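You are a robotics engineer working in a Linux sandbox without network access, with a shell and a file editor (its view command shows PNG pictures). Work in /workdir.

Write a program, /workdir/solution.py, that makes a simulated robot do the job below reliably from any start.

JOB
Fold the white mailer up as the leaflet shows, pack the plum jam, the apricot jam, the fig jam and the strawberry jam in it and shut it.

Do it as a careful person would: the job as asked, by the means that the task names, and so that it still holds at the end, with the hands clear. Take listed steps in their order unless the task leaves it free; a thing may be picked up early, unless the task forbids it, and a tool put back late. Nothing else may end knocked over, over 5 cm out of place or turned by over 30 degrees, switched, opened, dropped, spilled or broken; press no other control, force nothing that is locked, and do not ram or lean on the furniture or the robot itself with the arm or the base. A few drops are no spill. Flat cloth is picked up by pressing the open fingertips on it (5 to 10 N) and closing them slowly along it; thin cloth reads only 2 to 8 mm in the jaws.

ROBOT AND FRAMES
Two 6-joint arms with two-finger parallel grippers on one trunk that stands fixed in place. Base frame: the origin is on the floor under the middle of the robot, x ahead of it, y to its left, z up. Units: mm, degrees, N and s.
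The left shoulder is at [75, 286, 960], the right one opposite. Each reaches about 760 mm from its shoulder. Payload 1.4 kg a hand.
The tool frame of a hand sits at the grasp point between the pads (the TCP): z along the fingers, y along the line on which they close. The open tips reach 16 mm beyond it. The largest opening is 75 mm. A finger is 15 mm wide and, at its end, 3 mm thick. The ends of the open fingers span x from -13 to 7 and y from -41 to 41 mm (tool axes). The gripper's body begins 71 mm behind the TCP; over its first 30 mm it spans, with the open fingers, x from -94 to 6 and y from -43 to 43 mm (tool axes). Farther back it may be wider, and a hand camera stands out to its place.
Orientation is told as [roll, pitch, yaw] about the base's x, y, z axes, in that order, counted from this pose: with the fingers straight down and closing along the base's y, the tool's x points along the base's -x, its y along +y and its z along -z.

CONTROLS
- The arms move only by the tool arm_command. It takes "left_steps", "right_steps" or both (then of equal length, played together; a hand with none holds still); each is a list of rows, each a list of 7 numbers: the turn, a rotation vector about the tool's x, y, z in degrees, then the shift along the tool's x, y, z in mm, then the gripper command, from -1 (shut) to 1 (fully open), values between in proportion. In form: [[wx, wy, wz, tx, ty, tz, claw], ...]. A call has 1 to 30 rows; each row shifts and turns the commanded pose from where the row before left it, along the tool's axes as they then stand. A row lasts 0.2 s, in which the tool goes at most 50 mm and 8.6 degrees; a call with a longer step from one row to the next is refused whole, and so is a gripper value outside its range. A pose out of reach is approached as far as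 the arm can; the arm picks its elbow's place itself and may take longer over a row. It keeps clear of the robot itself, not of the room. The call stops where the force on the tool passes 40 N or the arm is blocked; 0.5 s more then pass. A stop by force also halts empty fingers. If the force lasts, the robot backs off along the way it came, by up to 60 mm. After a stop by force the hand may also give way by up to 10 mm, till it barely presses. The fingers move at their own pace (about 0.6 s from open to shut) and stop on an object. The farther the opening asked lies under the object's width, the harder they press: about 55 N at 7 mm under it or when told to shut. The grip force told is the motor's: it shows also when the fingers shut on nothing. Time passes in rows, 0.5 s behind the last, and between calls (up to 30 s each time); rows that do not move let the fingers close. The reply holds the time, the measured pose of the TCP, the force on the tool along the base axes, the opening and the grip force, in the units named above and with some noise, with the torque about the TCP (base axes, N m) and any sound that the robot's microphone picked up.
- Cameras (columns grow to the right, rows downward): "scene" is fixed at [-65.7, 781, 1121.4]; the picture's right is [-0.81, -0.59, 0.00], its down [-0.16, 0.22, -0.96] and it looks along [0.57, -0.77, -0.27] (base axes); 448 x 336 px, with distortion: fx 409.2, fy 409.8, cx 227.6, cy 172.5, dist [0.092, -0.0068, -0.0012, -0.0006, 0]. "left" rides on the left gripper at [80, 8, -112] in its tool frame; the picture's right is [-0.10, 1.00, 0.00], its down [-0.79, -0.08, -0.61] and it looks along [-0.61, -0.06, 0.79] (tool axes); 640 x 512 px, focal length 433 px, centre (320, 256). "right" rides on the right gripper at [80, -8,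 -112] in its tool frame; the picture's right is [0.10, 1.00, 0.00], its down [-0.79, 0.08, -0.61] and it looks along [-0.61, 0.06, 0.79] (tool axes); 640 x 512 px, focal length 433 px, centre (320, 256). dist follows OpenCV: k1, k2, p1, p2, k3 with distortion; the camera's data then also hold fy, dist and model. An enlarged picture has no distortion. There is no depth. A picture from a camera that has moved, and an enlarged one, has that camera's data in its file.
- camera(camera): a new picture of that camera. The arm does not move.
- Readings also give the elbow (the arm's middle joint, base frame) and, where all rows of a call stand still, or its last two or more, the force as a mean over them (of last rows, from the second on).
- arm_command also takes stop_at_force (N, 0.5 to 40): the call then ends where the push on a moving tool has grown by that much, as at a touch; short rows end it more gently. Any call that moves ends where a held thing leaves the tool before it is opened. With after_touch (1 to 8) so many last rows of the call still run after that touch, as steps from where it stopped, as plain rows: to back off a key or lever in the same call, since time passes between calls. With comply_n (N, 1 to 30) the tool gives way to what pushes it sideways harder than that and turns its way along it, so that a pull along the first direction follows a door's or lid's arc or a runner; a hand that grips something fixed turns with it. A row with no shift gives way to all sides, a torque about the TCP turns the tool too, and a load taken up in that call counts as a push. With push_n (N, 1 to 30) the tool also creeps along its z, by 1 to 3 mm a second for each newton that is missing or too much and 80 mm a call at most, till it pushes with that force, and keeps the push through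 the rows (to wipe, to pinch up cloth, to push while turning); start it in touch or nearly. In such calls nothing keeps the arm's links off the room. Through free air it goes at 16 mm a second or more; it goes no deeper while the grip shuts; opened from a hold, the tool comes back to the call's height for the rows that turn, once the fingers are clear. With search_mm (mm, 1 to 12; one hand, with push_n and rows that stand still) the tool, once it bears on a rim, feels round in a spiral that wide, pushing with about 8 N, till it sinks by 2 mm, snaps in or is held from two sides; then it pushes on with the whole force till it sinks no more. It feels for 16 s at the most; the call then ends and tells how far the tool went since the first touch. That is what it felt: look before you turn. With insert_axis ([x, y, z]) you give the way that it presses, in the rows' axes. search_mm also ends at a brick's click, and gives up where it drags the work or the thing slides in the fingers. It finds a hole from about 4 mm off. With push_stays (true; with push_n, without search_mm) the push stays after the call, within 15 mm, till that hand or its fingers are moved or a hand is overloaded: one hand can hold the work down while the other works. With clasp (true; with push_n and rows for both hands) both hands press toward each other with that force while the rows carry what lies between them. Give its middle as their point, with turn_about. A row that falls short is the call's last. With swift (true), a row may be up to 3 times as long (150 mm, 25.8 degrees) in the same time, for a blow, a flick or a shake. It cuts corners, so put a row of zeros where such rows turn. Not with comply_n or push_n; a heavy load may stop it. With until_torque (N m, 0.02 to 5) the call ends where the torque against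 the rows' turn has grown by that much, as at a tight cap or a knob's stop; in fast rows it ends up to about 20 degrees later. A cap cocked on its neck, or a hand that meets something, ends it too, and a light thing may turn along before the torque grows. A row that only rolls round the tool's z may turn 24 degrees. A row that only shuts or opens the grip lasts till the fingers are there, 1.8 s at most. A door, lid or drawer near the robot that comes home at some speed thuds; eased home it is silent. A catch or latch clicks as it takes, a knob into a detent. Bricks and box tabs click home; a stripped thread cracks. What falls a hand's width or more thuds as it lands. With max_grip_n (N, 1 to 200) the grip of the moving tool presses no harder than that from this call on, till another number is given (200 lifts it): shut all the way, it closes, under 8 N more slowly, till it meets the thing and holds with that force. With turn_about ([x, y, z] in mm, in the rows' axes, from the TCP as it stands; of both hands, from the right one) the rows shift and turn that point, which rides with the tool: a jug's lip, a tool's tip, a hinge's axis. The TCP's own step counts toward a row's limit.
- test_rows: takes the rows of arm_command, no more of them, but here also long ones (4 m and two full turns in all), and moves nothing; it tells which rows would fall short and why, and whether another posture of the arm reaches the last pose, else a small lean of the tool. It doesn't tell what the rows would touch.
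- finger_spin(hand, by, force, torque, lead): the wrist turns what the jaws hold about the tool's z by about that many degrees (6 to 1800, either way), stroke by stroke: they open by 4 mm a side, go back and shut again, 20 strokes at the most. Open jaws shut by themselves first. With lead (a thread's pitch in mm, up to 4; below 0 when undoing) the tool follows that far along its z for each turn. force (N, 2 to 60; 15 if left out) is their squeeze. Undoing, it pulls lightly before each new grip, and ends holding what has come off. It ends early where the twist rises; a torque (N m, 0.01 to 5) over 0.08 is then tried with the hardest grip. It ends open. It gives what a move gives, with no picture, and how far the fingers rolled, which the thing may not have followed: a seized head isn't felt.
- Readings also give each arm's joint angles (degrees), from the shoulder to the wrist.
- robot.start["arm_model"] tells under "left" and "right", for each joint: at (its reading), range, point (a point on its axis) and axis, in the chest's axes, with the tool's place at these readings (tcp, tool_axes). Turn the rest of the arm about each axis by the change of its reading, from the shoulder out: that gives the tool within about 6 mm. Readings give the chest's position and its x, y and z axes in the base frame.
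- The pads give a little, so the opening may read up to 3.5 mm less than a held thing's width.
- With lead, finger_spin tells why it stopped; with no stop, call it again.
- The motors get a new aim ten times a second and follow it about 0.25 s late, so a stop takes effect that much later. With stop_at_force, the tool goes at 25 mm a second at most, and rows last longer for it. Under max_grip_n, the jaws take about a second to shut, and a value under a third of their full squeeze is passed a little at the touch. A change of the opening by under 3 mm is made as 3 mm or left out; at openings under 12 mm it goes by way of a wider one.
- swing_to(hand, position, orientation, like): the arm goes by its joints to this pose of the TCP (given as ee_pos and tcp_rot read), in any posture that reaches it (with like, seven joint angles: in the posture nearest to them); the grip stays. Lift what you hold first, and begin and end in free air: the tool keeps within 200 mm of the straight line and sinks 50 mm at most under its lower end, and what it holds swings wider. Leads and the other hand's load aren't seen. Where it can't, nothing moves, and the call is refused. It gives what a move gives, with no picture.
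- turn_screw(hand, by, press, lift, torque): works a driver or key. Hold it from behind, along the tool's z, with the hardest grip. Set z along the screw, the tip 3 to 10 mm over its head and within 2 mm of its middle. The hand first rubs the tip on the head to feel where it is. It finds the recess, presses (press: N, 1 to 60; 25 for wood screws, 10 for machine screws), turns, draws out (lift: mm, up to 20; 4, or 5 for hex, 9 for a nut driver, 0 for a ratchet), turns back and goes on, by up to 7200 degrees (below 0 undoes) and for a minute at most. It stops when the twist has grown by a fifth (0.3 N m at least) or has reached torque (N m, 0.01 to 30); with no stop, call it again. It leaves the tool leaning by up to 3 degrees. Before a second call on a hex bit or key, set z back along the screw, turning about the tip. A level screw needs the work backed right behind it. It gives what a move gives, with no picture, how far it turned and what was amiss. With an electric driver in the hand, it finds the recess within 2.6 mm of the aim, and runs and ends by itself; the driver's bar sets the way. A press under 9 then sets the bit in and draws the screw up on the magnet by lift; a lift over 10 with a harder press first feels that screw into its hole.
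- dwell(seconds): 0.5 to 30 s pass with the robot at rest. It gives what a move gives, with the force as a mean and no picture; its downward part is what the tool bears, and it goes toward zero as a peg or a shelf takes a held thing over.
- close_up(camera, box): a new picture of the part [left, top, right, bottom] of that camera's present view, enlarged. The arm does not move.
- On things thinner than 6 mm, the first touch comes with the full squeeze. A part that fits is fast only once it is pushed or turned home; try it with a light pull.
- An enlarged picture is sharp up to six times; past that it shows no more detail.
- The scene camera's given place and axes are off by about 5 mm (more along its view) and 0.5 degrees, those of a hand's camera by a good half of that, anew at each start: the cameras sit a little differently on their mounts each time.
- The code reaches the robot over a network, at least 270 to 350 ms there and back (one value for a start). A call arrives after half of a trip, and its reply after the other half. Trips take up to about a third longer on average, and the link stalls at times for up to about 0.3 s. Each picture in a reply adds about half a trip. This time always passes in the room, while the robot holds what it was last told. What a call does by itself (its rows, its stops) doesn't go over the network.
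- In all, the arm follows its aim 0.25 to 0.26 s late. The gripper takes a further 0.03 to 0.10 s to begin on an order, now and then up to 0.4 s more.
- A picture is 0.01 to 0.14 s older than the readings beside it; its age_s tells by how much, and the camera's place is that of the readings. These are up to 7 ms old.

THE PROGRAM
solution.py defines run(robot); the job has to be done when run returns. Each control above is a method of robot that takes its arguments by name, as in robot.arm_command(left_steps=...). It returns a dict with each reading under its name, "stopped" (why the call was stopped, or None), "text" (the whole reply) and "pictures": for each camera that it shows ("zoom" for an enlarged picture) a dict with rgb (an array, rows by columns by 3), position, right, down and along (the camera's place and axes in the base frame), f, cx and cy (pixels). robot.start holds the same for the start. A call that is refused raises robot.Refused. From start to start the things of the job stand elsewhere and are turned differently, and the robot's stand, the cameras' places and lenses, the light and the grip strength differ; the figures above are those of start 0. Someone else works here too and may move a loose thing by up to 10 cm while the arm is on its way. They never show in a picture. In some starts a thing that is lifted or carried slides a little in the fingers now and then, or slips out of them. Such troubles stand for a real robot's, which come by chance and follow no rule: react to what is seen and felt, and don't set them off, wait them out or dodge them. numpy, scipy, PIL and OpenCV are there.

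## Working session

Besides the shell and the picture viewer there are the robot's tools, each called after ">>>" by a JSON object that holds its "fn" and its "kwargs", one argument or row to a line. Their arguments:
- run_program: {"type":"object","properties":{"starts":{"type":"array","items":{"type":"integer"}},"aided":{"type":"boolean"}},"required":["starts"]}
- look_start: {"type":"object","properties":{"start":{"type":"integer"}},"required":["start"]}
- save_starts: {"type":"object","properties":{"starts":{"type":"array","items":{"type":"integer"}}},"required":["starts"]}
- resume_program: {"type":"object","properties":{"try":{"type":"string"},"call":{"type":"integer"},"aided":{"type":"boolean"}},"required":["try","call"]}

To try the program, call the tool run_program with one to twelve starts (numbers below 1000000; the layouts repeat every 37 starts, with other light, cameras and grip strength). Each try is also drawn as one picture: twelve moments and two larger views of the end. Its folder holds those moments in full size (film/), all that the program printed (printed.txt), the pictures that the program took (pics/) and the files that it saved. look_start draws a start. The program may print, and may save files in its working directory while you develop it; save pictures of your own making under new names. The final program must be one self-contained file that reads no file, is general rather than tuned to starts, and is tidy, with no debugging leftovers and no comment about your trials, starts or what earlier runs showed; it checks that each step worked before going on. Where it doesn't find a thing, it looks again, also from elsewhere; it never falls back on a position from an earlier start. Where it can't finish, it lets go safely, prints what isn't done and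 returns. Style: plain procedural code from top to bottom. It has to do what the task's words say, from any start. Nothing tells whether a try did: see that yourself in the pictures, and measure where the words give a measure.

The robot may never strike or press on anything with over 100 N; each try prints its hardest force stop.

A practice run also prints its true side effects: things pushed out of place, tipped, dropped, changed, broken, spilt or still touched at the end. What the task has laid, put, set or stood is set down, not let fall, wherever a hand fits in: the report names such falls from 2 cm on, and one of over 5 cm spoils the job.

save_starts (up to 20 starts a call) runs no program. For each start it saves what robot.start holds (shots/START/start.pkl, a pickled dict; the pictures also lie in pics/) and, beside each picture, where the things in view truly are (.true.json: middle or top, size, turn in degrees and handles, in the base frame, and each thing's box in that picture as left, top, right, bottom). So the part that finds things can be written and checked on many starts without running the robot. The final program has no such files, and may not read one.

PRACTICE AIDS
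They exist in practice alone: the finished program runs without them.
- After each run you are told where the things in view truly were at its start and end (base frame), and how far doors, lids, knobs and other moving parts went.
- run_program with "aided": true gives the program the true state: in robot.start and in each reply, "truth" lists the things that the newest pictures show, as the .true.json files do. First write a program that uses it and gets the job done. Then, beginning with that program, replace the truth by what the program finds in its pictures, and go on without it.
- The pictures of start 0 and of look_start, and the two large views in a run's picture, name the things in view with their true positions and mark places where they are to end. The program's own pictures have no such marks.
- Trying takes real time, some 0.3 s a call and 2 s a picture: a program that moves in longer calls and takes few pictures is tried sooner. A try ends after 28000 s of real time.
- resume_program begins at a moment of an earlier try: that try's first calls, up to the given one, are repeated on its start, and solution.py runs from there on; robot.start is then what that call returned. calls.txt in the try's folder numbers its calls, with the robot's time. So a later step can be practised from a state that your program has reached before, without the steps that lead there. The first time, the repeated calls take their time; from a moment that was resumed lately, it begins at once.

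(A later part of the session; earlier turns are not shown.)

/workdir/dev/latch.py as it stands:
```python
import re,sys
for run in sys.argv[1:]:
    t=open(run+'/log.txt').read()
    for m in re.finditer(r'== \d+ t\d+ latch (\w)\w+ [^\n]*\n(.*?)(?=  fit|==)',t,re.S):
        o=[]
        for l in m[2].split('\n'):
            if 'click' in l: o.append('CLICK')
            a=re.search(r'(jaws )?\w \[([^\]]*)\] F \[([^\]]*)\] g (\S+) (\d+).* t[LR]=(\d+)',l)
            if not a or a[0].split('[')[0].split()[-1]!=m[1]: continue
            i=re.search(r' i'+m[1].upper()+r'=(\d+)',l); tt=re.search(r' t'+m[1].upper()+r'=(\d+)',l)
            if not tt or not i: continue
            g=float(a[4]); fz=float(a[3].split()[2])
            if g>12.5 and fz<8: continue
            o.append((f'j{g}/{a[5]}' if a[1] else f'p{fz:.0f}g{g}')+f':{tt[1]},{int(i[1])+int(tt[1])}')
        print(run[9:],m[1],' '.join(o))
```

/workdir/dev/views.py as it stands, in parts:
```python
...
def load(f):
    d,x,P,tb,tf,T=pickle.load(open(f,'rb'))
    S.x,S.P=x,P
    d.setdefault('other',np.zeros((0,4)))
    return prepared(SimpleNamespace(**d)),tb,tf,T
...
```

```bash
cd /workdir; python3 dev/latch.py runs/108_start* | head -150
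```

```text
start234 r j9.4/6:58,179 p10g9.4:60,179 p9g9.3:61,180 p15g9.3:61,179 p14g9.2:62,180 p24g9.4:66,180 p21g9.3:67,180 p25g9.4:70,180 p22g9.4:72,180 p24g9.4:80,181 CLICK j13.9/0:89,181 p13g14.1:89,179 p25g14.2:90,180 p19g13.9:90,180
start234 l p1g12.4:50,174 j8.1/57:56,179 j8.1/51:56,179 j9.2/16:55,178 p8g9.4:58,179 p9g9.3:60,179 p18g9.3:71,180 p10g9.3:73,180 CLICK p24g9.4:84,180 j14.2/0:88,180 p10g14.2:90,181 p31g14.4:91,181
start235 r j8.4/55:58,179 j12.5/1:54,175 p-1g12.5:54,174 j9.7/4:58,178 p9g9.5:60,179 p10g9.2:61,180 p18g9.2:65,179 p20g9.2:68,180 p26g9.5:75,180 CLICK p23g9.5:80,180 j14.1/0:82,179 p14g14.5:84,180 p19g14.3:86,180 p26g14.3:90,180 p23g14.3:90,179
start235 l j8.6/55:74,180 j9.5/2:75,180 CLICK p4g9.5:81,181 p11g14.5:80,179 p10g14.5:80,179 p24g14.5:90,181 p13g14.3:90,181
start236 r j9.5/7:57,178 p8g9.2:59,179 p6g9.2:60,179 p14g9.2:61,180 p16g8.4:60,179 p23g8.4:61,180 p21g8.4:61,180 p26g8.4:62,180 p23g8.4:62,180 p25g8.4:62,180 j14.0/0:70,177 j8.9/12:61,180 j8.4/45:60,179 j9.7/2:60,179 p3g9.5:60,179 p8g9.5:66,180 p13g9.5:69,180 p15g9.7:71,180 p20g9.5:79,180 CLICK p20g9.7:82,181 j13.2/0:82,179 p11g13.8:82,179 p15g13.5:82,179 p23g13.5:90,180 p20g13.5:90,180
start236 l j8.9/22:70,180 j11.3/9:69,177 p-5g10.3:69,178 j9.2/24:69,179 p16g8.9:70,180 p17g8.9:71,180 p21g8.9:74,180 p10g8.9:74,180 CLICK p26g8.9:80,180 j14.0/1:90,180 p9g14.0:90,180 p27g14.3:90,180 p14g14.0:90,180
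start237 r j10.4/5:57,178 j8.4/27:58,179 j8.7/16:59,180 j8.7/17:58,180 j9.4/6:57,178 p9g9.2:60,179 p8g9.2:61,180 p15g9.2:63,180 p14g9.2:63,179 p22g9.2:68,180 p19g9.4:69,180 p23g9.2:72,180 p20g9.4:75,180 CLICK p25g9.4:80,180 j14.0/0:87,179 p16g14.1:88,180 p25g14.3:90,180 p21g14.1:90,180
start237 l p2g12.5:70,175 j8.8/22:69,180 p-1g9.0:75,180 j9.9/1:74,179 CLICK p10g9.8:81,180 p26g13.6:89,181 p19g13.4:89,180
start238 r j8.8/11:60,180 j9.0/6:59,179 j9.4/5:59,179 p6g9.2:60,179 p14g9.2:61,179 p17g9.2:65,180 p16g9.2:68,180 p24g9.4:72,180 p22g9.4:77,181 CLICK p25g9.4:82,180 j14.1/0:90,180 p9g14.3:90,180 p15g14.3:90,180 p26g14.3:90,180 p22g14.1:90,179
start238 l j8.8/16:70,181 p-6g10.2:69,179 p4g9.5:79,180 p2g9.5:80,181 CLICK p16g9.5:82,180 j14.3/0:83,180 p8g14.5:83,180 p30g14.5:91,181 p13g14.5:91,181
start239 r j9.6/6:57,178 p6g9.3:59,179 p9g9.3:61,179 p16g9.2:67,180 p17g9.3:68,180 p23g9.4:73,181 p24g9.4:76,180 CLICK p26g9.4:83,181 j14.2/0:90,181 p13g14.2:89,180 p18g13.9:89,179 p25g14.2:90,180 p24g14.1:90,180
start239 l j9.0/17:73,180 j8.8/28:74,180 j10.0/1:74,179 p2g10.0:76,179 p7g10.0:80,180 CLICK p22g9.8:89,180 j13.7/0:89,179 p10g13.7:89,179 p9g13.7:89,179 p30g13.7:90,180 p14g13.5:90,179
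start240 r j9.4/9:57,178 p9g9.2:60,179 p14g9.0:61,180 p19g9.2:63,179 p20g9.0:65,180 p27g9.2:69,180 p26g9.2:71,180 p26g9.2:77,180 CLICK p27g9.2:81,180 j13.8/0:84,179 p12g14.3:87,180 p19g14.0:89,180 p27g14.3:91,181 p24g14.0:91,180
start240 l j8.1/50:56,179 j8.3/44:56,179 j8.3/40:55,179 j10.6/13:52,176 j10.6/5:54,177 j8.3/46:56,180 j10.6/6:54,176
start240 l j10.6/7:54,177 j8.5/23:58,180 j9.4/10:56,178 p11g9.2:60,180 p17g8.3:61,180 p18g8.3:61,179 p8g8.3:61,179 p23g8.3:61,179 p15g8.3:61,179 p25g8.3:61,179 p18g8.3:61,179 p28g8.3:61,179 j15.0/8:73,173 j9.0/6:62,180 j8.5/25:61,180 j8.5/40:60,179 j11.0/1:59,177 p-3g9.2:59,179 p21g12.2:69,179 p26g12.0:69,179 p28g11.5:69,179 p14g10.8:69,179 j14.0/0:70,179
start240 l p0g12.4:60,175 j9.0/9:62,180 j8.5/24:61,180 j10.1/1:60,178 p14g9.9:78,179 CLICK p17g9.9:80,179 j13.6/0:80,179 p20g13.8:84,181 p15g13.8:85,180 p34g13.8:90,180
start241 r j9.2/17:54,177 p8g9.2:60,180 p8g9.2:60,179 p12g9.2:62,180 p14g9.2:63,180 p21g9.2:67,180 p19g9.5:68,180 p24g9.2:73,180 p20g9.5:78,181 CLICK p24g9.5:83,180 j13.9/0:89,181 p15g13.9:88,179 p24g14.3:90,181 p19g13.9:90,181
start241 l j9.2/11:69,180 CLICK p6g8.5:81,181 p11g13.6:80,179 p11g13.6:81,180 p27g13.6:90,180 p12g13.6:91,181
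start242 r j10.2/7:54,176 p12g9.0:59,179 p12g9.0:61,180 p13g9.0:61,180 p11g9.3:61,180 p21g9.3:64,180 p18g9.3:65,180 p24g9.3:69,180 p22g9.3:70,180 p24g9.3:74,180 CLICK j13.9/0:81,179 p8g13.9:82,179 p12g13.9:82,179 p22g13.9:90,181 p18g13.9:89,180
start242 l j9.0/7:69,180 j9.3/6:69,180 p10g9.3:79,180 p10g9.3:80,181 CLICK p10g9.3:80,180 j14.3/0:83,180 p8g14.3:83,180 p12g14.3:83,180 p28g14.3:91,180 p15g14.3:91,180
start243 r j12.4/1:54,174 p-3g9.7:56,177 p8g9.4:59,179 p10g9.2:60,179 p18g9.2:62,179 p20g9.2:64,179 p26g9.2:69,180 p25g9.2:71,180 p27g9.4:77,180 CLICK p26g9.4:80,180 j14.2/0:81,179 p10g14.4:84,181 p19g14.2:84,180 p26g14.6:91,181 p22g14.2:91,180
start243 l j9.2/8:70,180 CLICK p10g9.4:80,180 p12g14.4:81,179 p26g14.4:91,181 p12g14.2:91,181
start244 r p1g12.2:52,174 j9.7/7:56,177 p8g9.2:59,179 p8g9.2:60,179 p12g9.2:62,179 p15g9.2:64,180 p20g9.2:73,180 p19g9.4:75,180 CLICK p25g9.4:80,180 j14.0/0:86,181 p8g14.3:87,181 p15g14.3:87,181 p22g14.3:90,181 p19g14.0:90,181
start244 l j9.4/11:56,178 p10g8.5:57,179 p9g9.0:62,180 p20g8.3:62,180 p12g8.3:62,180 p23g8.3:62,180 p17g8.3:62,180 p24g8.3:62,180 p15g8.3:62,180 p34g8.3:62,180 j14.3/0:71,175 j9.0/10:60,180 j9.2/6:58,178 p8g9.2:61,180 p8g9.2:61,179 p15g9.2:67,180 p9g9.2:67,179 CLICK p24g9.2:82,180 j14.0/0:84,180 p9g14.3:87,181 p33g14.3:91,180
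start245 r p-2g12.2:53,175 j9.9/6:58,179 p6g9.4:60,180 p12g9.1:61,180 p19g9.4:64,180 p18g9.1:66,180 p25g9.4:71,180 p23g9.4:73,180 CLICK p25g9.6:80,180 j14.0/0:85,180 p10g14.3:90,181 p16g14.0:89,179 p25g14.3:91,180 p22g14.0:91,180
start245 l j9.1/10:69,180 p17g8.6:72,180 p18g8.6:72,180 p22g8.6:72,180 p11g8.6:72,180 p25g8.6:73,181 p10g8.6:72,180 p29g8.6:73,180 CLICK j14.3/0:91,180 p9g14.8:91,180 p11g14.8:91,180 p32g14.8:91,180
```

```bash
cd /workdir; ls runs/108_start240 | head -30; cat dev/h.py | head -120; grep -n "== end" runs/108_start*/log.txt | cut -c1-400
```

```text
calls.txt
cp_100.pkl
cp_106.pkl
cp_115.pkl
cp_124.pkl
cp_131.pkl
cp_141.pkl
cp_149.pkl
cp_160.pkl
cp_168.pkl
cp_178.pkl
cp_196.pkl
cp_205.pkl
cp_226.pkl
cp_233.pkl
cp_296.pkl
cp_363.pkl
cp_423.pkl
cp_458.pkl
cp_476.pkl
cp_49.pkl
cp_493.pkl
cp_51.pkl
cp_510.pkl
cp_528.pkl
cp_545.pkl
cp_547.pkl
cp_62.pkl
cp_69.pkl
cp_77.pkl


# ---- dev harness
import pickle, time, traceback
np.set_printoptions(precision=1,suppress=True,linewidth=220)
LOG=open('log.txt','w')
D=SimpleNamespace(shares=[],n=0,T={},fresh=set(),verbose=True)
def say(*a): print(*a,file=LOG,flush=True)
SHORT={'front wall':'front','back wall':'back','lid':'lid','tuck flap':'tuck'}
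for _n,_s in (('left',1),('right',-1)):
    for _a,_b in (('outer wall','outer'),('wall top','top'),('inner wall','inner'),('front ear','front ear'),('back ear','back ear'),('lid wing','wing')): SHORT[f'{_n} {_a}']=(_b,_s)
LONG={v:'white mailer '+k for k,v in SHORT.items()}
def nm(k): return k if isinstance(k,str) else ''.join(w[0] for w in k[0].split())+'.LR'[k[1]]
def tfolds(): return {SHORT[n[13:]]:t['now'] for n,t in D.T.items() if 'now' in t and n[13:] in SHORT}
def tbox():
    m=D.T.get('white mailer')
    return None if m is None else np.array([*m['centre'][:2],m['yaw']+90])
def tstate():
    m=D.T.get('white mailer')
    if m is None: return ''
    return ' '.join(f'{nm(k)}={v:.0f}' for k,v in tfolds().items() if abs(v)>1.5 and LONG[k] in D.fresh and k not in getattr(S,'locked',()))+f" B{tbox()}"+(f" tilt{m['tilt']} z{m['centre'][2]}" if m['tilt'] else '')
def local(p):
    o,A=box_frame(S.x); return (p-o)@A
class Spy:
    def __init__(s,r): s.r=r; s.Refused=getattr(r,'Refused',Exception); s.start=r.start; s.eat(r.start)
    def eat(s,r):
        if 'truth' in r: D.fresh={t['name'] for t in r['truth']}
        for t in r.get('truth',[]): D.T[t['name']]=t
    def __getattr__(s,k):
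        def f(**a):
            try: r=getattr(s.r,k)(**a)
            except s.Refused as e: say('   !! refused',k,str(e)[:200]); raise
            D.n+=1; s.eat(r)
            for l in r['text'].split('\n'):
                if k=='arm_command' and l.strip() and not l.startswith(('left_','right_','chest','clock')) and 'joints allow' not in l and 'stops so far' not in l and ('held thing' not in l or S.carrying): say('   !!',D.n,l[:150],*([r['left_contact_force'],r['right_contact_force']] if 'limit' in l else []))
            return r
        return f
def st(tag='',*hands):
    o=[]
    for h in hands:
        p,R=true_pose(h); A=box_frame(S.x)[1]
        o+=[h[0],local(p+TIP*R[:,2]).round(),'F',(np.array(S.reading[h+'_contact_force'])@A).round(),'g',gap(h),round(squeeze(h))]
    say('  .',D.n,tag,*o,tstate())
def snap(size=110,at=(0,0,50)):
    print('snap',file=open('snaps.txt','a')); p=D.scene
    d=world(at)-p['position']; u=p['cx']+p['f']*(d@p['right'])/(d@p['along']); v=p['cy']+p['f']*(d@p['down'])/(d@p['along'])
    h=size*p['f']/(d@p['along'])
    S.robot.close_up(camera='scene',box=[int(max(0,u-h*4/3)),int(max(0,v-h)),int(min(448,u+h*4/3)),int(min(336,v+h))])
def checkpoint(name):
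    pickle.dump(({k:v for k,v in vars(S).items() if k!='robot'},vars(D)),open(f'cp_{name}.pkl','wb'))
def resume(robot,tr,name):
    a,b=pickle.load(open(f'/workdir/runs/{tr}/cp_{name}.pkl','rb'))
    S.pressed=set(WINGS); vars(S).update(a); vars(D).update(b); S.robot=Spy(robot)
def _safe(f,/,*a,**k):
    try: f(*a,**k)
    except Exception: say('   ?? harness',traceback.format_exc()[-300:])
def _wrap(name,before=None,after=None):
    f=globals()[name]
    def g(*a,**k):
        if before: _safe(before,*a,**k)
        r=f(*a,**k)
        if after: _safe(after,r,*a,**k)
        return r
    globals()[name]=g
def _desc(a):
    if isinstance(a,SimpleNamespace): return f"{a.hand[0]} {a.score:.0f} {np.round(a.option,0).tolist() if not any(isinstance(o,tuple) for o in np.atleast_1d(np.array(a.option,object))) else [o if isinstance(o,tuple) else round(o) for o in a.option]}"
    return nm(a) if isinstance(a,tuple) and isinstance(a[0],str) else str(a)
def _title(n):
    def f(*a,**k):
        if not S.holding and not S.carrying: checkpoint(D.n)
        say(f"== {D.n} t{S.reading.get('clock',0):.0f}",n,*map(_desc,[*a,*k.values()]),S.x[BOX].round())
    return f
for _n in 'slide drag lift_flap fold_flap press_flap hold_down grip_wall raise_front_wall raise_back_wall fold_ear roll_over latch close_side pack_jar square_wing reopen_lid shut_lid recover find_jars check_seats push_tray stand_up fold_up pack shut'.split(): _wrap(_n,_title(_n))
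def _looked(v,hand):
    if v is not None: pickle.dump((dict(vars(v),tones=None,clear=None),S.x,S.P,tbox(),tfolds(),D.T),open(f'v{D.n:03d}.pkl','wb'))
_wrap('look',None,_looked)
_wrap('fit_view',None,lambda r,*a,**k: D.shares.append(round(float(r),2)))
def _bf0(v,*a): D.shares=[]; D.l0=local(true_pose(v.hand)[0]); D.unsure=[n for n in CREASES if spread(n)>3]
def _bf1(r,v,*a):
    T=tfolds(); say('  fit',D.n,v.hand[0],D.shares,'' if r else 'FAILED','moved',(local(true_pose(v.hand)[0])-D.l0).round(),*(['off',(S.x[BOX]-tbox()).round()] if tbox() is not None else []),
        *[f"{nm(n)}={fold(n):.0f}~{spread(n):.0f}/{T.get(n,np.nan):.0f}{'' if LONG[n] in D.fresh else '?'}"+('WRONG' if LONG[n] in D.fresh and spread(n)<5 and abs(T[n]-fold(n))>6 else '') for n in CREASES if n in D.unsure or (LONG[n] in D.fresh and abs(T.get(n,0)-fold(n))>6 and n not in S.locked)])
_wrap('best_fit',_bf0,_bf1)
_wrap('drive',None,lambda r,ways,*a,**k: st('',*[h for h in ways if S.aim[h].p[2]<TABLE+getattr(D,"zlog",130) or S.carrying]) if any(S.aim[h].p[2]<TABLE+getattr(D,"zlog",130) for h in ways) or S.carrying else None)
_wrap('set_jaws',None,lambda r,h,*a,**k: st('jaws',h))
_wrap('lids_in',None,lambda r,*a,**k: say('  lids',D.n,*[l.round() for l in r],'true',*[np.array(t['centre']) for n,t in D.T.items() if n.endswith(' jam') and 'goal' not in n and n in D.fresh]))
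_wrap('lying_near',None,lambda r,v,j,h,t: h and say('  lying',D.n,round(r[0],2),r[1].round(),*[(t['centre'],t['tilt']) for n,t in D.T.items() if n.endswith(' jam') and 'goal' not in n and n in D.fresh and t['tilt']]))
_wrap('check_seats',None,lambda r: say('  free',S.free))
_wrap('lid_near',None,lambda r,*a: say('  lid near',r))
_wrap('carry',lambda s,*a: say('  carry',s.args))
_wrap('table_edge_in',None,lambda r,v: say('  edge in',D.n,v.hand[0],r))
_wrap('locate',None,lambda r,*a: say('  located',D.n,S.x[BOX],tstate()))
_wrap('find_table_edge',None,lambda r,*a: say('  edge',r))
_wrap('check_lid',None,lambda r: say('  lid seen at',fold('lid'),tstate()))
def _ups(s,*a): Exception.__init__(s,*a); say('   !! UPSET',D.n,*a,'in',[f.name for f in traceback.extract_stack()[-8:-1] if f.name not in('g','<lambda>')])
Upset.__init__=_ups
Unfinished.__init__=lambda s,*a:(Exception.__init__(s,*a),say('   !! UNFINISHED',D.n,*a))[0]
_run=run
def run(robot):
    D.scene={k:v for k,v in robot.start['pictures']['scene'].items() if k!='rgb'}
    try: _run(Spy(robot))
    except Exception: say('   !! ERROR',traceback.format_exc())
    say('== end',D.n,S.reading.get('clock'),tstate())
runs/108_start234/log.txt:477:== end 502 1312.1 lid=92 wL=89 tuck=88 B[402. 105.  50.]
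runs/108_start235/log.txt:445:== end 475 1297.4 lid=92 tuck=88 wL=89 B[444.  85.  48.]
runs/108_start236/log.txt:474:== end 511 1321.8 lid=92 wL=89 tuck=88 B[410. 111.  53.]
runs/108_start237/log.txt:466:== end 489 1309.1 lid=92 wL=89 tuck=88 B[409.  93.  49.]
runs/108_start238/log.txt:484:== end 499 1361.9 wL=89 lid=92 tuck=88 B[447.  83.  50.]
runs/108_start239/log.txt:475:== end 490 1335.9 lid=92 wL=89 tuck=88 B[445. 108.  52.]
runs/108_start240/log.txt:529:== end 567 1521.1 wL=89 lid=92 tuck=88 B[406.  99.  50.]
runs/108_start241/log.txt:476:== end 501 1351.5 lid=8 wL=69 wR=91 tuck=94 B[327.  39.  64.]
runs/108_start242/log.txt:495:== end 500 1330.6 lid=91 wL=89 tuck=88 B[445.  79.  53.]
runs/108_start243/log.txt:495:== end 507 1390.6 wL=89 lid=91 tuck=88 B[446.  83.  53.]
runs/108_start244/log.txt:462:== end 488 1302.8 wL=89 lid=92 tuck=88 B[446.  87.  51.]
runs/108_start245/log.txt:438:== end 457 1251.9 wL=89 lid=92 tuck=88 B[418.  86.  48.]
```

```bash
cd /workdir; cat > dev/tops.py <<'E'
import pickle,glob,sys,numpy as np
for d in sys.argv[1:]:
    out=[]
    for f in sorted(glob.glob(d+'/v*.pkl')):
        v=pickle.load(open(f,'rb')); T=v[4]
        if T.get(('outer',-1),0)>80:
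            s=f"{f[-7:-4]}:{T.get(('top',-1),0):.0f}/{T.get(('top',1),0):.0f}"
            if not out or out[-1][4:]!=s[4:]: out.append(s)
    print(d[-8:],*out)
E
python3 dev/tops.py runs/108_start*; sed -n '/close_side left/,/== .* pack$/p' runs/108_start240/log.txt | grep -v "^  \. " | cut -c1-200 | head -60
```

```text
start234 295:88/-0 323:88/-1 356:85/89 497:84/88
start235 300:89/-0 328:88/-1 355:86/89 470:86/88
start236 321:88/-0 339:87/-0 348:87/-2 350:87/-1 383:84/89
start237 313:88/-0 341:88/-1 371:85/89 484:85/88
start238 325:89/-0 336:88/-0 378:87/89 391:86/89
start239 310:89/-0 336:88/-0 345:88/-1 373:86/89 485:85/89
start240 292:88/-0 304:87/-0 320:87/-1 360:84/30 423:80/41 452:78/89 562:77/88
start241 299:89/-0 311:88/-0 327:88/-1 350:85/89 460:85/95 487:85/94 501:84/94
start242 304:88/-0 316:87/-0 332:87/-1 359:85/90
start243 331:88/-0 350:87/-0 361:86/-1 376:85/-1 403:83/89 502:82/89
start244 298:88/-0 325:87/-1 369:85/90 386:85/89
start245 285:90/-0 313:90/-1 315:89/-1 341:87/90
== 296 t852 close_side left 0 [396. 189.   3.]
== 296 t852 grip_wall r 13 46 [396. 189.   3.]
  fit 300 r [0.83]  moved [ 2. -1.  1.] off [-8.  7.  2.]
== 302 t872 fold_ear l 14 [1, 0, 0, 44] [394. 189.   3.]
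  fit 304 l [0.84]  moved [ 7.  3. -2.] off [-12.   7.   3.]
  fit 311 l [0.81]  moved [ 2.  3. -2.] off [-15.   7.   2.] feL=95~1/91
== 311 t895 fold_ear l 13 [1, 5, 0, 44] [387. 185.   4.]
  fit 313 l [0.89]  moved [-6. -2. -0.] off [-9. 10.  2.]
  fit 320 l [0.9]  moved [-1.  0. -2.] off [-8.  9.  2.] beL=94~1/91
== 320 t918 roll_over l 14 25 [394. 188.   4.]
  fit 322 l [0.67]  moved [-0. -2.  1.] off [-8. 11.  2.]
== 328 t943 latch left [394. 190.   4.]
  fit 360 r [0.81]  moved [ 2.  3. -1.] off [-10.   8.   2.] oL=51~9/52? tL=34~14/30? iL=71~13/73?
  fit 363 r [0.85]  moved [-2. -2. -1.] off [-7. 10.  1.] oL=52~2/52? tL=49~10/30? iL=56~10/73
== 363 t1017 close_side left 1 [394. 188.   3.]
== 363 t1017 grip_wall r 13 46 [394. 188.   3.]
  fit 365 r [0.76]  moved [2. 1. 0.] off [-11.   9.   2.] tL=47~9/30? iL=57~9/73?
== 367 t1029 roll_over l 14 25 [390. 187.   4.]
  fit 369 l [0.55, 0.56, 0.56]  moved [-2. -2.  1.] off [-9. 12.  2.] tL=49~9/30 iL=55~9/73
== 373 t1048 latch left [392. 189.   4.]
   !! 416 stopped in row 4 (left hand): the force on the tool passed its limit at 43 N (the readings are from after the stop); the commanded pose is now the mea [-6.0, 1.4, 16.1] [1.5, -0.5, -0.6]
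   !! UPSET 416 the arm was stopped in ['close_side', 'latch', 'press_wall', 'move', 'drive']
  fit 423 r [0.69]  moved [1. 3. 0.] off [-11.  10.   2.] oL=53~4/52? tL=39~14/41? iL=77~14/73?
== 423 t1156 close_side left 2 [390. 186.   5.]
== 423 t1156 grip_wall r 13 46 [390. 186.   5.]
  fit 426 r [0.76]  moved [-2.  3. -0.] off [-9.  7.  2.] oL=53~2/52? tL=40~14/41? iL=77~14/73?
== 428 t1168 roll_over l 14 25 [392. 183.   5.]
  fit 430 l [0.47, 0.48, 0.48]  moved [ 2. -1.  1.] off [-8. 11.  2.] tL=43~13/41 iL=73~14/73
== 434 t1188 latch left [393. 184.   5.]
   !! 444 heard: click, click
  fit 452 r [0.87]  moved [-1.  2.  0.] off [-8.  9.  3.] oL=90~30/90?
  fit 454 r [0.93]  moved [ 2. -2. -0.] off [-8. 10.  2.] oL=92~2/90?
  fit 458 l [0.78]  moved [-2.  1.  1.] off [-6.  9.  2.] tuck=79~8/72? wL=73~1/70 wR=93~1/93?
== 458 t1251 square_wing 1 0 [396. 182.   5.]
== 458 t1251 drag [400 100  52] [396. 182.   5.]
  fit 460 l [0.71]  moved [ 3. -3. -0.] off [-10.  12.   2.] tuck=79~8/72?
  fit 465 l [0.74]  moved [ 3. -2. -0.] off [-5. 10.  2.] tuck=79~8/72?
  fit 470 r [1.0]  moved [-4.  0. -1.] off [-4. 12.  1.] tuck=72~3/72
  fit 476 r [0.87]  moved [-1. -5. -1.] off [-4. 11.  2.] wL=88~1/88
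== 476 t1305 pack [396. 104.  52.]
== 476 t1305 pack_jar 0 [396. 104.  52.]
  lid near [ 506.1 -261.7  821.1]
  carry ((22, 0),)
  fit 483 r [0.72]  moved [-2.  1.  1.] off [-2. 13.  2.]
  lids 493 [389. 150.] true [396. 140. 796.] [ 440. -230.  799.] [ 396. -297.  799.] [ 464. -340.  799.]
== 493 t1344 pack_jar 1 [398. 106.  52.]
  lid near [ 466.1 -329.   821.1]
  carry ((26, 0),)
  fit 501 r [0.72]  moved [-1. -0.  1.] off [-2. 12.  2.]
  lids 510 [439. 108.] true [396. 140. 796.] [ 440. -230.  799.] [ 396. -297.  799.] [445.  98. 796.]
== 510 t1381 pack_jar 2 [399. 107.  51.]
  lid near [ 442.1 -218.8  818.9]
  carry ((22, 0),)
  fit 517 r [0.76]  moved [ 2. -1.  1.] off [-3. 12.  2.]
  lids 528 [356. 105.] true [396. 140. 796.] [361.  97. 796.] [ 396. -297.  799.] [445.  98. 796.]
== 528 t1418 pack_jar 3 [398. 107.  51.]
  lid near [ 397.9 -288.1  821.1]
  carry ((22, 0),)
  fit 535 r [0.73]  moved [1. 0. 1.] off [-4. 11.  2.]
  lids 545 [404.  66.] true [396. 140. 796.] [361.  97. 796.] [410.  56. 796.] [445.  98. 796.]
```

```bash
cd /workdir; sed -n '/== .* shut$/,$p;/== .* shut \[/,$p' runs/108_start241/log.txt | uniq | cut -c1-170 | head -70; cat dev/dry.py; sed -n 1,200p src/e_find.py
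```

```text
== 444 t1185 shut [397. 104.  52.]
== 444 t1185 shut_lid 0 [397. 104.  52.]
  fit 448 l [0.77]  moved [-5.  2.  1.] off [-8. -5. -2.]
  . 449  l [119.  20. 103.] F [ 3. -1.  0.] g 74.8 0 lid=-72 wL=78 wR=91 tuck=66 B[408. 111.  53.]
  . 452  l [ -0.  13. 121.] F [0. 1. 4.] g 35.0 1 lid=20 wL=76 wR=91 tuck=143 B[400. 100.  56.]
  . 453  l [  3.  10. 106.] F [ 8.  3. 18.] g 44.5 10 lid=23 wL=75 wR=91 tuck=143 B[400. 100.  56.]
  . 454  l [-13.   8. 101.] F [-2.  5. 23.] g 61.9 4 lid=22 wL=75 wR=91 tuck=106 B[400. 100.  55.]
  . 455  l [-32.   4.  94.] F [10.  4. 29.] g 75.1 0 lid=25 wL=74 wR=91 tuck=103 B[396.  89.  50.]
   !! 456 stopped in row 3 (left hand): the force on the tool passed its limit at 46 N (the readings are from after the stop); the commanded pose is now the mea [-3.6, 1.
   !! UPSET 456 the arm was stopped in ['shut', 'until', 'shut_lid', 'move', 'drive']
== 456 t1222 recover [400. 106.  51.]
  fit 460 l [0.78]  moved [23.  6. -0.] off [-10.  -7.  -2.] lid=-5~0/-7 tuck=67~2/82WRONG
== 460 t1230 shut_lid 1 [386.  82.  48.]
  fit 462 l [0.4, 0.38, 0.35] FAILED moved [0. 0. 0.] off [-10.  -7.  -2.] tuck=67~2/82WRONG
  fit 464 l [0.78]  moved [1. 1. 0.] off [-9. -8. -1.] tuck=67~2/82WRONG
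  . 467  l [  1.  -7. 121.] F [0. 1. 1.] g 32.0 1 lid=23 wL=74 wR=91 tuck=146 B[386.  77.  51.]
  . 468  l [  4.  -9. 107.] F [ 8.  2. 19.] g 41.1 13 lid=24 wL=73 wR=91 tuck=150 B[384.  74.  51.] tilt1 z772.0
  . 469  l [-15. -11. 102.] F [-2.  4. 23.] g 61.9 3 lid=22 wL=73 wR=91 tuck=109 B[383.  73.  51.]
  . 470  l [-31. -13.  94.] F [10.  6. 31.] g 75.1 1 lid=25 wL=72 wR=91 tuck=109 B[380.  67.  47.]
   !! 471 stopped in row 3 (left hand): the force on the tool passed its limit at 45 N (the readings are from after the stop); the commanded pose is now the mea [-3.9, 2.
   !! UPSET 471 the arm was stopped in ['shut', 'until', 'shut_lid', 'move', 'drive']
== 471 t1265 recover [387.  81.  49.]
  fit 475 l [0.71]  moved [22.  5. -1.] off [-10.  -8.  -1.] lid=8~0/7 tuck=67~2/88WRONG
== 475 t1273 shut_lid 2 [370.  59.  46.]
  fit 477 l [0.42, 0.42, 0.4]  moved [-1. -2.  1.] off [-10.  -7.  -1.] tuck=67~2/87WRONG
  . 479  l [  1.  -5. 121.] F [-0. -0.  5.] g 28.6 2 lid=23 wL=71 wR=91 tuck=150 B[368.  53.  48.]
  . 480  l [  3.  -9. 109.] F [ 9.  1. 18.] g 38.4 11 lid=23 wL=70 wR=91 tuck=154 B[366.  50.  48.] tilt1 z772.0
  . 481  l [-16. -11. 102.] F [-3.  2. 23.] g 61.9 3 lid=23 wL=71 wR=91 tuck=111 B[366.  50.  47.]
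  . 482  l [-32. -14.  94.] F [ 9.  8. 29.] g 75.1 1 lid=25 wL=70 wR=91 tuck=109 B[363.  45.  44.]
   !! 483 stopped in row 3 (left hand): the force on the tool passed its limit at 44 N (the readings are from after the stop); the commanded pose is now the mea [-3.4, 1.
   !! UPSET 483 the arm was stopped in ['shut', 'until', 'shut_lid', 'move', 'drive']
== 483 t1299 recover [370.  60.  46.]
  fit 487 l [0.07, 0.57, 0.21] FAILED moved [0. 0. 0.] off [ 25. -13. -21.] lid=8~50/-11 tuck=67~2/91WRONG wL=77~2/69WRONG
  fit 489 l [0.09, 0.81]  moved [ 56. -29.   1.] off [-9. -8. -2.] lid=-12~1/-11 tuck=67~2/93WRONG
== 489 t1315 shut_lid 3 [336.  65.  65.]
  fit 491 l [0.55, 0.4, 0.53]  moved [-0. -1.  0.] off [-9. -8. -2.] tuck=67~2/92WRONG
  . 493  l [  3.  -4. 118.] F [1. 2. 3.] g 25.8 2 lid=23 wL=69 wR=91 tuck=154 B[338.  55.  67.]
  . 494  l [  2.  -4. 100.] F [ 8.  0. 13.] g 32.6 9 lid=23 wL=69 wR=91 tuck=159 B[331.  42.  66.]
  . 495  l [-21.  -3.  91.] F [-2. -2. 25.] g 61.9 4 lid=19 wL=69 wR=91 tuck=114 B[328.  40.  65.]
  . 496  l [-31.  -1.  86.] F [ 1. -1. 30.] g 75.1 0 lid=19 wL=69 wR=91 tuck=114 B[328.  40.  65.]
   !! 497 stopped in row 5 (left hand): the force on the tool passed its limit at 43 N (the readings are from after the stop); the commanded pose is now the mea [-1.0, -3
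   !! UPSET 497 the arm was stopped in ['shut', 'until', 'shut_lid', 'move', 'drive']
== 497 t1344 recover [336.  65.  65.]
  fit 501 l [0.18, 0.88]  moved [32.  0. -1.] off [-11.  -5.  -2.] lid=10~1/8 tuck=67~2/94WRONG
   !! UNFINISHED 501 the lid does not stay shut
== end 501 1351.5 lid=8 wL=69 wR=91 tuck=94 B[327.  39.  64.]
"""dry run on the layouts against a fake robot that goes where it is told"""
import sys,os,time,numpy as np
sys.path.insert(0,'/workdir/dev')
from layouts import L
from scipy.spatial.transform import Rotation as Ro
src=open('/workdir/solution.py').read(); os.chdir('/tmp'); exec(src)
LOG=open('/dev/null','w') if not os.environ.get('V') else sys.stdout
st=checkpoint=lambda *a,**k: None
class Fake:
    Refused=KeyError
    def __init__(s):
        s.start=dict(text='',pictures=dict(scene={}),left_ee_pos=[266,68,984],right_ee_pos=[238,-486,983])
        for h in SIDE: s.start.update({h+'_tcp_rot':[0,0,0],h+'_finger_gap':75,h+'_contact_force':[0,0,0],h+'_ft_torque':[0,0,0],h+'_finger_force':8,h+'_joint angles':[0,0,0,90,0,0,0]})
        s.t=0
    def arm_command(s,**k):
        s.t+=1.1+.2*max([len(v) for v in k.values() if isinstance(v,list)]+[0])
        r=dict(s.start,stopped=None,text='click',clock=s.t)
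        for h in SIDE:
            a=S.aim[h]; r[h+'_ee_pos']=a.p; r[h+'_tcp_rot']=Ro.from_matrix(a.R@tool_axes(0)).as_euler('xyz',degrees=True); r[h+'_finger_gap']=a.grip
        return r
    swing_to=arm_command
look=lambda h: None
def see(v):
    for n,k in FOLD.items(): expect(k,92 if 'ear' in n[0] and fold(n)==80 else fold(n),0)
    return True
lids_in=lambda v,m,*a,**k: [np.array(m[:2],float)]
lid_near=lambda v,p: p.copy()
def find_jars():
    if S.pushed:
        az=(np.degrees(np.arctan2(S.tray[1][1,0],S.tray[1][0,0]))+75)%90-75; S.jars=[j+30*heading(az)[:2] for j in S.jars]; OUT.append(f'PUSH{az:.0f}')
def look_round():
    l=L[K]; S.x[BOX]=l['box']; c=card_points(S.x)[:,0]; S.edge=EDGE.get(K,c.min()+float(os.environ.get('E',30))); S.far=max(c.max()+25,S.edge+445); S.jars=list(l['jars'].values()); find_tray()
EDGE={0: 236, 1: 186, 2: 286, 3: 286, 4: 336, 5: 286, 6: 286, 7: 236, 8: 336, 9: 286, 10: 236, 11: 286, 12: 186, 13: 336, 14: 186, 15: 236, 16: 336, 17: 336, 18: 186, 19: 236, 20: 336, 21: 336, 22: 336, 23: 286, 24: 236, 25: 236, 26: 236, 27: 336, 28: 336, 29: 286, 30: 336, 31: 336, 32: 336, 33: 286, 34: 286, 35: 286, 36: 286}
OUT=[]
def note(n):
    def f(*a,**k):
        p=[x for x in a if isinstance(x,SimpleNamespace)]
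        if n in('drag','slide'): OUT.append('>'+'s'*(n=='slide')+','.join(f'{v:.0f}' for v in a[0]))
        elif n=='recover': OUT.append('RECOVER')
        elif p and p[0].score<5: OUT.append(f"{n[:6]}{p[0].hand[0]}{nm(a[1]) if len(a)>1 else ''}:{p[0].score:.0f}")
    return f
check_lid=lambda: None
for n in 'slide drag lift_flap fold_flap press_flap hold_down grip_wall fold_ear roll_over recover'.split(): _wrap(n,note(n))
_wrap('plan_jar',None,lambda r,*a: r.score<5 and OUT.append(f'jar:{r.score:.0f}'))
_wrap('shut_lid',lambda *a: OUT.append(f'lid:{plan_lid().score:.0f}'),lambda *a: expect(FOLD['lid'],90,0))
def _dr(ways,step=30,*a,**k):
    W={h:between(S.aim[h],p,step) for h,p in ways.items()}
    for h,P in W.items():
        o=OTHER[h]
        for i,p in enumerate(P[::2]):
            b=bulks(h,[p]); ob=bulks(o,[W[o][min(2*i,len(W[o])-1)] if o in W else S.aim[o]])
            d=(cdist(b[:,:3],ob[:,:3])-b[:,3:]-ob[:,3]).min(); t=(to_things(b[:,:3])-b[:,3]).min()
            if d<34 or t<-3:
                OUT.append(f"[{[f.name for f in traceback.extract_stack() if f.name not in('g','<lambda>','_dr','move','stroke','_safe')][-1]} {h[0]} {'hands' if d<34 else f'thing{t:.0f}'}]") if True else 0; break
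_wrap('drive',_dr)
for K in map(int,sys.argv[1:] if __name__=='__main__' else []):
    OUT.clear(); t=time.time(); f=Fake(); run(f)
    print(K,f'e{S.edge:.0f} f{S.far:.0f} t{f.t:.0f} cpu{time.time()-t:.0f}',*[o for i,o in enumerate(OUT) if i==0 or o!=OUT[i-1] or o[0]=='>'],flush=True)
# ---------------------------------------------------------------- finding things

JAR_TOP = TABLE + 52
LID_RADIUS = 18.8
YELLOW = np.array([-0.7, 1, -0.3])
# Marks on a jar's outline: how far toward the lid, the radius, the angle from the side that faces the eye, and whether on a rim.
JAR_MARKS = np.array([(*ring, angle, 1) for ring in ((23, LID_RADIUS), (12.8, 19), (-21, 19.5)) for angle in range(-72, 73, 16)]
                     + [(23, LID_RADIUS, angle, 1) for angle in range(116, 245, 16)]
                     + [(along, 21.5 if along < 10 else LID_RADIUS, angle, 0)
                        for along in range(-16, 21, 4) for angle in (-90, 90)])
SEATS = [(29, 32), (29, -32), (-22, 32), (-22, -32)]
LIKELY = [(420, 200), (420, 320), (400, 70), (520, 200), (320, 200)]
SURVEY = [(0, 0, 15, 310), (70, 0, 20, 290), (-70, 0, 20, 290), (0, 0, 35, 290), (60, 80, 25, 290), (-60, -80, 25, 290),
          (0, 0, 0, 330)]


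def vantage(hand, target, yaw, toward, lean, distance):
    """The way point from which the camera sees the target just beyond the fingertips, or nearly; angles count from outward."""
    azimuth = outward(hand, target)
    R = tool_axes(azimuth + yaw, azimuth + toward, lean)
    for nearer in range(0, 160, 20):
        p = target - nearer * heading(azimuth) - R @ (np.array([80, 0, -111]) + distance * np.array([-0.44, 0, 0.9]))
        if margin(hand, p, R) > 6 and room(hand, aim((p, R), 75), card_points(S.x), other_hand(hand), 0) > 15:
            return aim((p, R), 75)
    return None


def views_of(hand, target, postures):
    """Takes a picture of the target from each of these postures that can be had."""
    for posture in postures:
        point = vantage(hand, target, *posture)
        if point is not None:
            go(hand, point, rest=2)
            yield look(hand)


def follow(view):
    """Fits a view near the estimate, or farther off in case the mailer has been moved.

    With the elbow nearly straight the camera's place is too uncertain for that.
    """
    return view.q[2] > 35 and best_fit(view, [(S.x[BOX], 20, 6), (S.x[BOX], 60, 12), (S.x[BOX], 135, 30)])


def see(view):
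    """Follows the mailer in a view after it has been handled."""
    doubt(BOX, (4, 4, 1.5))
    for name, k in FOLD.items():
        if abs(fold(name)) > 10 and name not in S.locked:
            S.P[k, k] = max(S.P[k, k], 2.5 ** 2)
    return follow(view)


def survey(hand, names=()):
    """Looks from above, and then from elsewhere, till the mailer and the angles of these creases have been seen."""
    if OTHER[hand] not in S.holding:
        park(OTHER[hand])
    for view in views_of(hand, world([40, 0, 20]), SURVEY):
        if see(view) and all(spread(name) < 5 for name in names):
            return
    raise Upset('the mailer cannot be made out')


def check(hand, angles, give_or_take=30):
    """Sees what a stroke has made of these creases, which should now be near these angles."""
    for name, angle in angles.items():
        expect(FOLD[name], angle, give_or_take)
    if not see(look(hand)) or any(spread(name) > 5 for name in angles):
        survey(hand, angles)


def approach(hand, start):
    """Goes to where a stroke starts, and makes sure from there that the mailer is where it was planned for."""
    if OTHER[hand] not in S.holding:
        park(OTHER[hand])
    planned = start()
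    go(hand, planned, rest=2)
    if not see(look(hand)):
        survey(hand)
        go(hand, start())
    if np.linalg.norm(start().p - planned.p) > 25:
        raise Upset('the mailer has been moved')


def locate(targets):
    """Looks for the mailer at these places, whichever way it may lie, and takes the way that two views bear out best."""
    park('right')
    for target in targets:
        views = list(views_of('left', np.array([*target, TABLE]), [(0, 0, 5, 370), (70, 0, 15, 350)]))
        x, P, found = S.x, S.P, [(60, S.x, S.P)]
        for azimuth in range(0, 360 * bool(views), 40):
            S.x, S.P = x.copy(), P.copy()
            expect(BOX, (*target, azimuth), (200, 200, 90))
            if fit_view(views[0], 170, 20) > 0.5 and all(fit_view(view, 40, 8) > 0.5 for view in views[1:]):
                found.append((sum(support(S.x, view) for view in views), S.x, S.P))
        _, S.x, S.P = max(found, key=lambda fit: fit[0])
        if S.x is not x:
            S.x[BOX[2]] = wrapped(S.x[BOX[2]])
            return
    raise Unfinished('the mailer was not found')


def calibrate(hand):
    """Learns the arm's errors by looking at the flat blank in several postures."""
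    middle = world([20, 0, 0])
    middle[0] = np.clip(middle[0], 380, 450)
    if hand == 'left':
        postures = [(80, 0, 15, 240), (60, 90, 25, 240), (0, -90, 25, 240), (-80, 0, 10, 260), (-70, -90, 20, 220),
                    (0, 90, 25, 220), (0, 180, 10, 240), (0, 0, 25, 240)]
    else:
        middle[1] = min(middle[1] - 50, 200)
        postures = [(0, 0, 20, 300), (-90, 0, 30, 240), (-90, 0, 42, 220), (-50, 20, 35, 240), (50, -20, 35, 240),
                    (90, 0, 38, 240)]
    park(OTHER[hand])
    views = [view for view in views_of(hand, middle, postures) if follow(view)]
    if len(views) < 3:
        raise Unfinished(f'the {hand} camera does not show the blank')
    fit_fingertips(views)


def table_edge_in(view):
    """The x of the farthest line across the bare table at which the colour changes for good, or 0 if there is none."""
    xs = np.arange(120.0, S.x[BOX[0]] - 40, 2)
    x, y = np.meshgrid(xs, np.arange(-500.0, 700, 4))
    grid = np.dstack([x, y, np.full_like(x, TABLE)])
    bare = cdist(grid.reshape(-1, 3), card_points(S.x)[::3]).min(axis=1).reshape(x.shape) > 16
    pixels = project(view, camera_pose(S.x, view), grid)
    tones, seen = sample(view.tones, pixels) / [0.35, 0.2], bare & (sample(view.clear, pixels) > 0.99)
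    steps = [np.abs(np.roll(tones, k, axis=1) - np.roll(tones, -k, axis=1)).max(axis=2) for k in (2, 4)]
    seen = np.roll(seen, 4, axis=1) & np.roll(seen, -4, axis=1)
    shares = np.sum(np.clip(np.min(steps, axis=0), 0, 1) * seen, axis=0) / np.maximum(seen.sum(axis=0), 35)
    return xs[4:-4][shares[4:-4] > 0.85].max(initial=0)


def find_table_edge():
    """The x of the table's near edge, looked for on both sides of the blank."""
    edges = []
    for hand, s in SIDE.items():
        park(OTHER[hand])
        for x, yaw in ((230, 90), (310, 70)):
            target = np.array([x, S.x[BOX[1]] + 150 if s > 0 else -130, TABLE])
            edges += map(table_edge_in, views_of(hand, target, [(s * yaw, 0, 5, 320)]))
    return max(edges, default=0) or card_points(S.x)[:, 0].min() + 30


def lid_scores(view, middle, half):
    """A level millimetre grid round a point, and how much each of its places looks like the middle of an even, yellow disc."""
    steps = np.arange(-half - 32.0, half + 33)
    grid = np.stack(np.broadcast_arrays(middle[0] + steps, middle[1] + steps[:, None], middle[2]), axis=2)
    pixels = project(view, camera_pose(S.x, view), grid)
    colours = cv2.GaussianBlur(np.log(sample(view.rgb.astype(np.float32), pixels) + 12), (0, 0), 0.8)
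    seen = sample(view.clear, pixels) > 0.99
    dy, dx = np.gradient(colours, axis=(0, 1))
    slope = np.mean((dx + 1j * dy) ** 2, axis=2)
    edge, yellow = np.abs(slope) / (np.abs(slope) + 0.025 ** 2), colours @ YELLOW
    spokes = np.arange(-30, 31) + 1j * np.arange(-30, 31)[:, None]
    rim, disc, around = np.exp(-(np.abs(spokes) - LID_RADIUS) ** 2), np.abs(spokes) < 16, np.abs(np.abs(spokes) - 26) < 3

    def total(image, weights):
        return cv2.filter2D(np.float32(image * seen), -1, np.float32(weights), borderType=cv2.BORDER_CONSTANT)

    def mean(image, weights):
        return total(image, weights) / np.maximum(total(1, weights), 0.1 * weights.sum())

    roundness = sum(total(edge * wave(k * np.angle(slope)), rim * wave(2 * k * np.angle(spokes)))
                    for k in (1, 2, 3) for wave in (np.cos, np.sin)) / (3 * rim.sum())
    scores = roundness - 0.3 * mean(edge, disc) + np.clip(mean(yellow, disc) - mean(yellow, around), 0, 0.1)
    return grid[32:-32, 32:-32].reshape(-1, 3), scores[32:-32, 32:-32].ravel()


def lids_in(view, middle, half):
    """The middles of the lids of standing jars that a view shows within so far of a place.

    The round corners of the mailer's flaps look a little like lids, and so does the lid's end of a lying jar.
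    """
    (places, scores), lids, eye = lid_scores(view, [*middle[:2], JAR_TOP], half + 18), [], camera_pose(S.x, view)[0]
    while scores.max() > 0.26:
        lid, weak = places[scores.argmax()], scores.max() < 0.4
        scores -= np.interp(np.linalg.norm(places - lid, axis=1), [36, 37, 55, 56], [1, 0.12, 0.12, 0])
        if (np.abs(lid[:2] - middle[:2]).max() > half
                or first_panel(panel_poses(S.x), eye, lid[None] - eye)[0][0] in family('lid')):
            continue
        if not weak or lying_near(view, np.array([*lid[:2], TABLE + 24, 0]), 51, 180)[0] < 0.58:
            lids.append(lid[:2])
    return lids


def lid_near(view, place):
    """The middle of the lid that a close view shows at about this place, or None. Its size there tells its height."""
    rises, found = np.arange(-20.0, 11), []
    for rise in rises:
        places, scores = lid_scores(view, [*place[:2], JAR_TOP + rise], 32)
        found.append([*places[scores.argmax()], scores.max()])
    lids, scores = np.array(found)[:, :3], np.array(found)[:, 3]
    return np.average(lids, axis=0, weights=np.exp(scores / 0.03 - ((rises + 3) / 8) ** 2)) if scores.max() > 0.22 else None


def packed_jars():
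    return [world([*seat, 0])[:2] for seat in SEATS if seat not in S.free]
```

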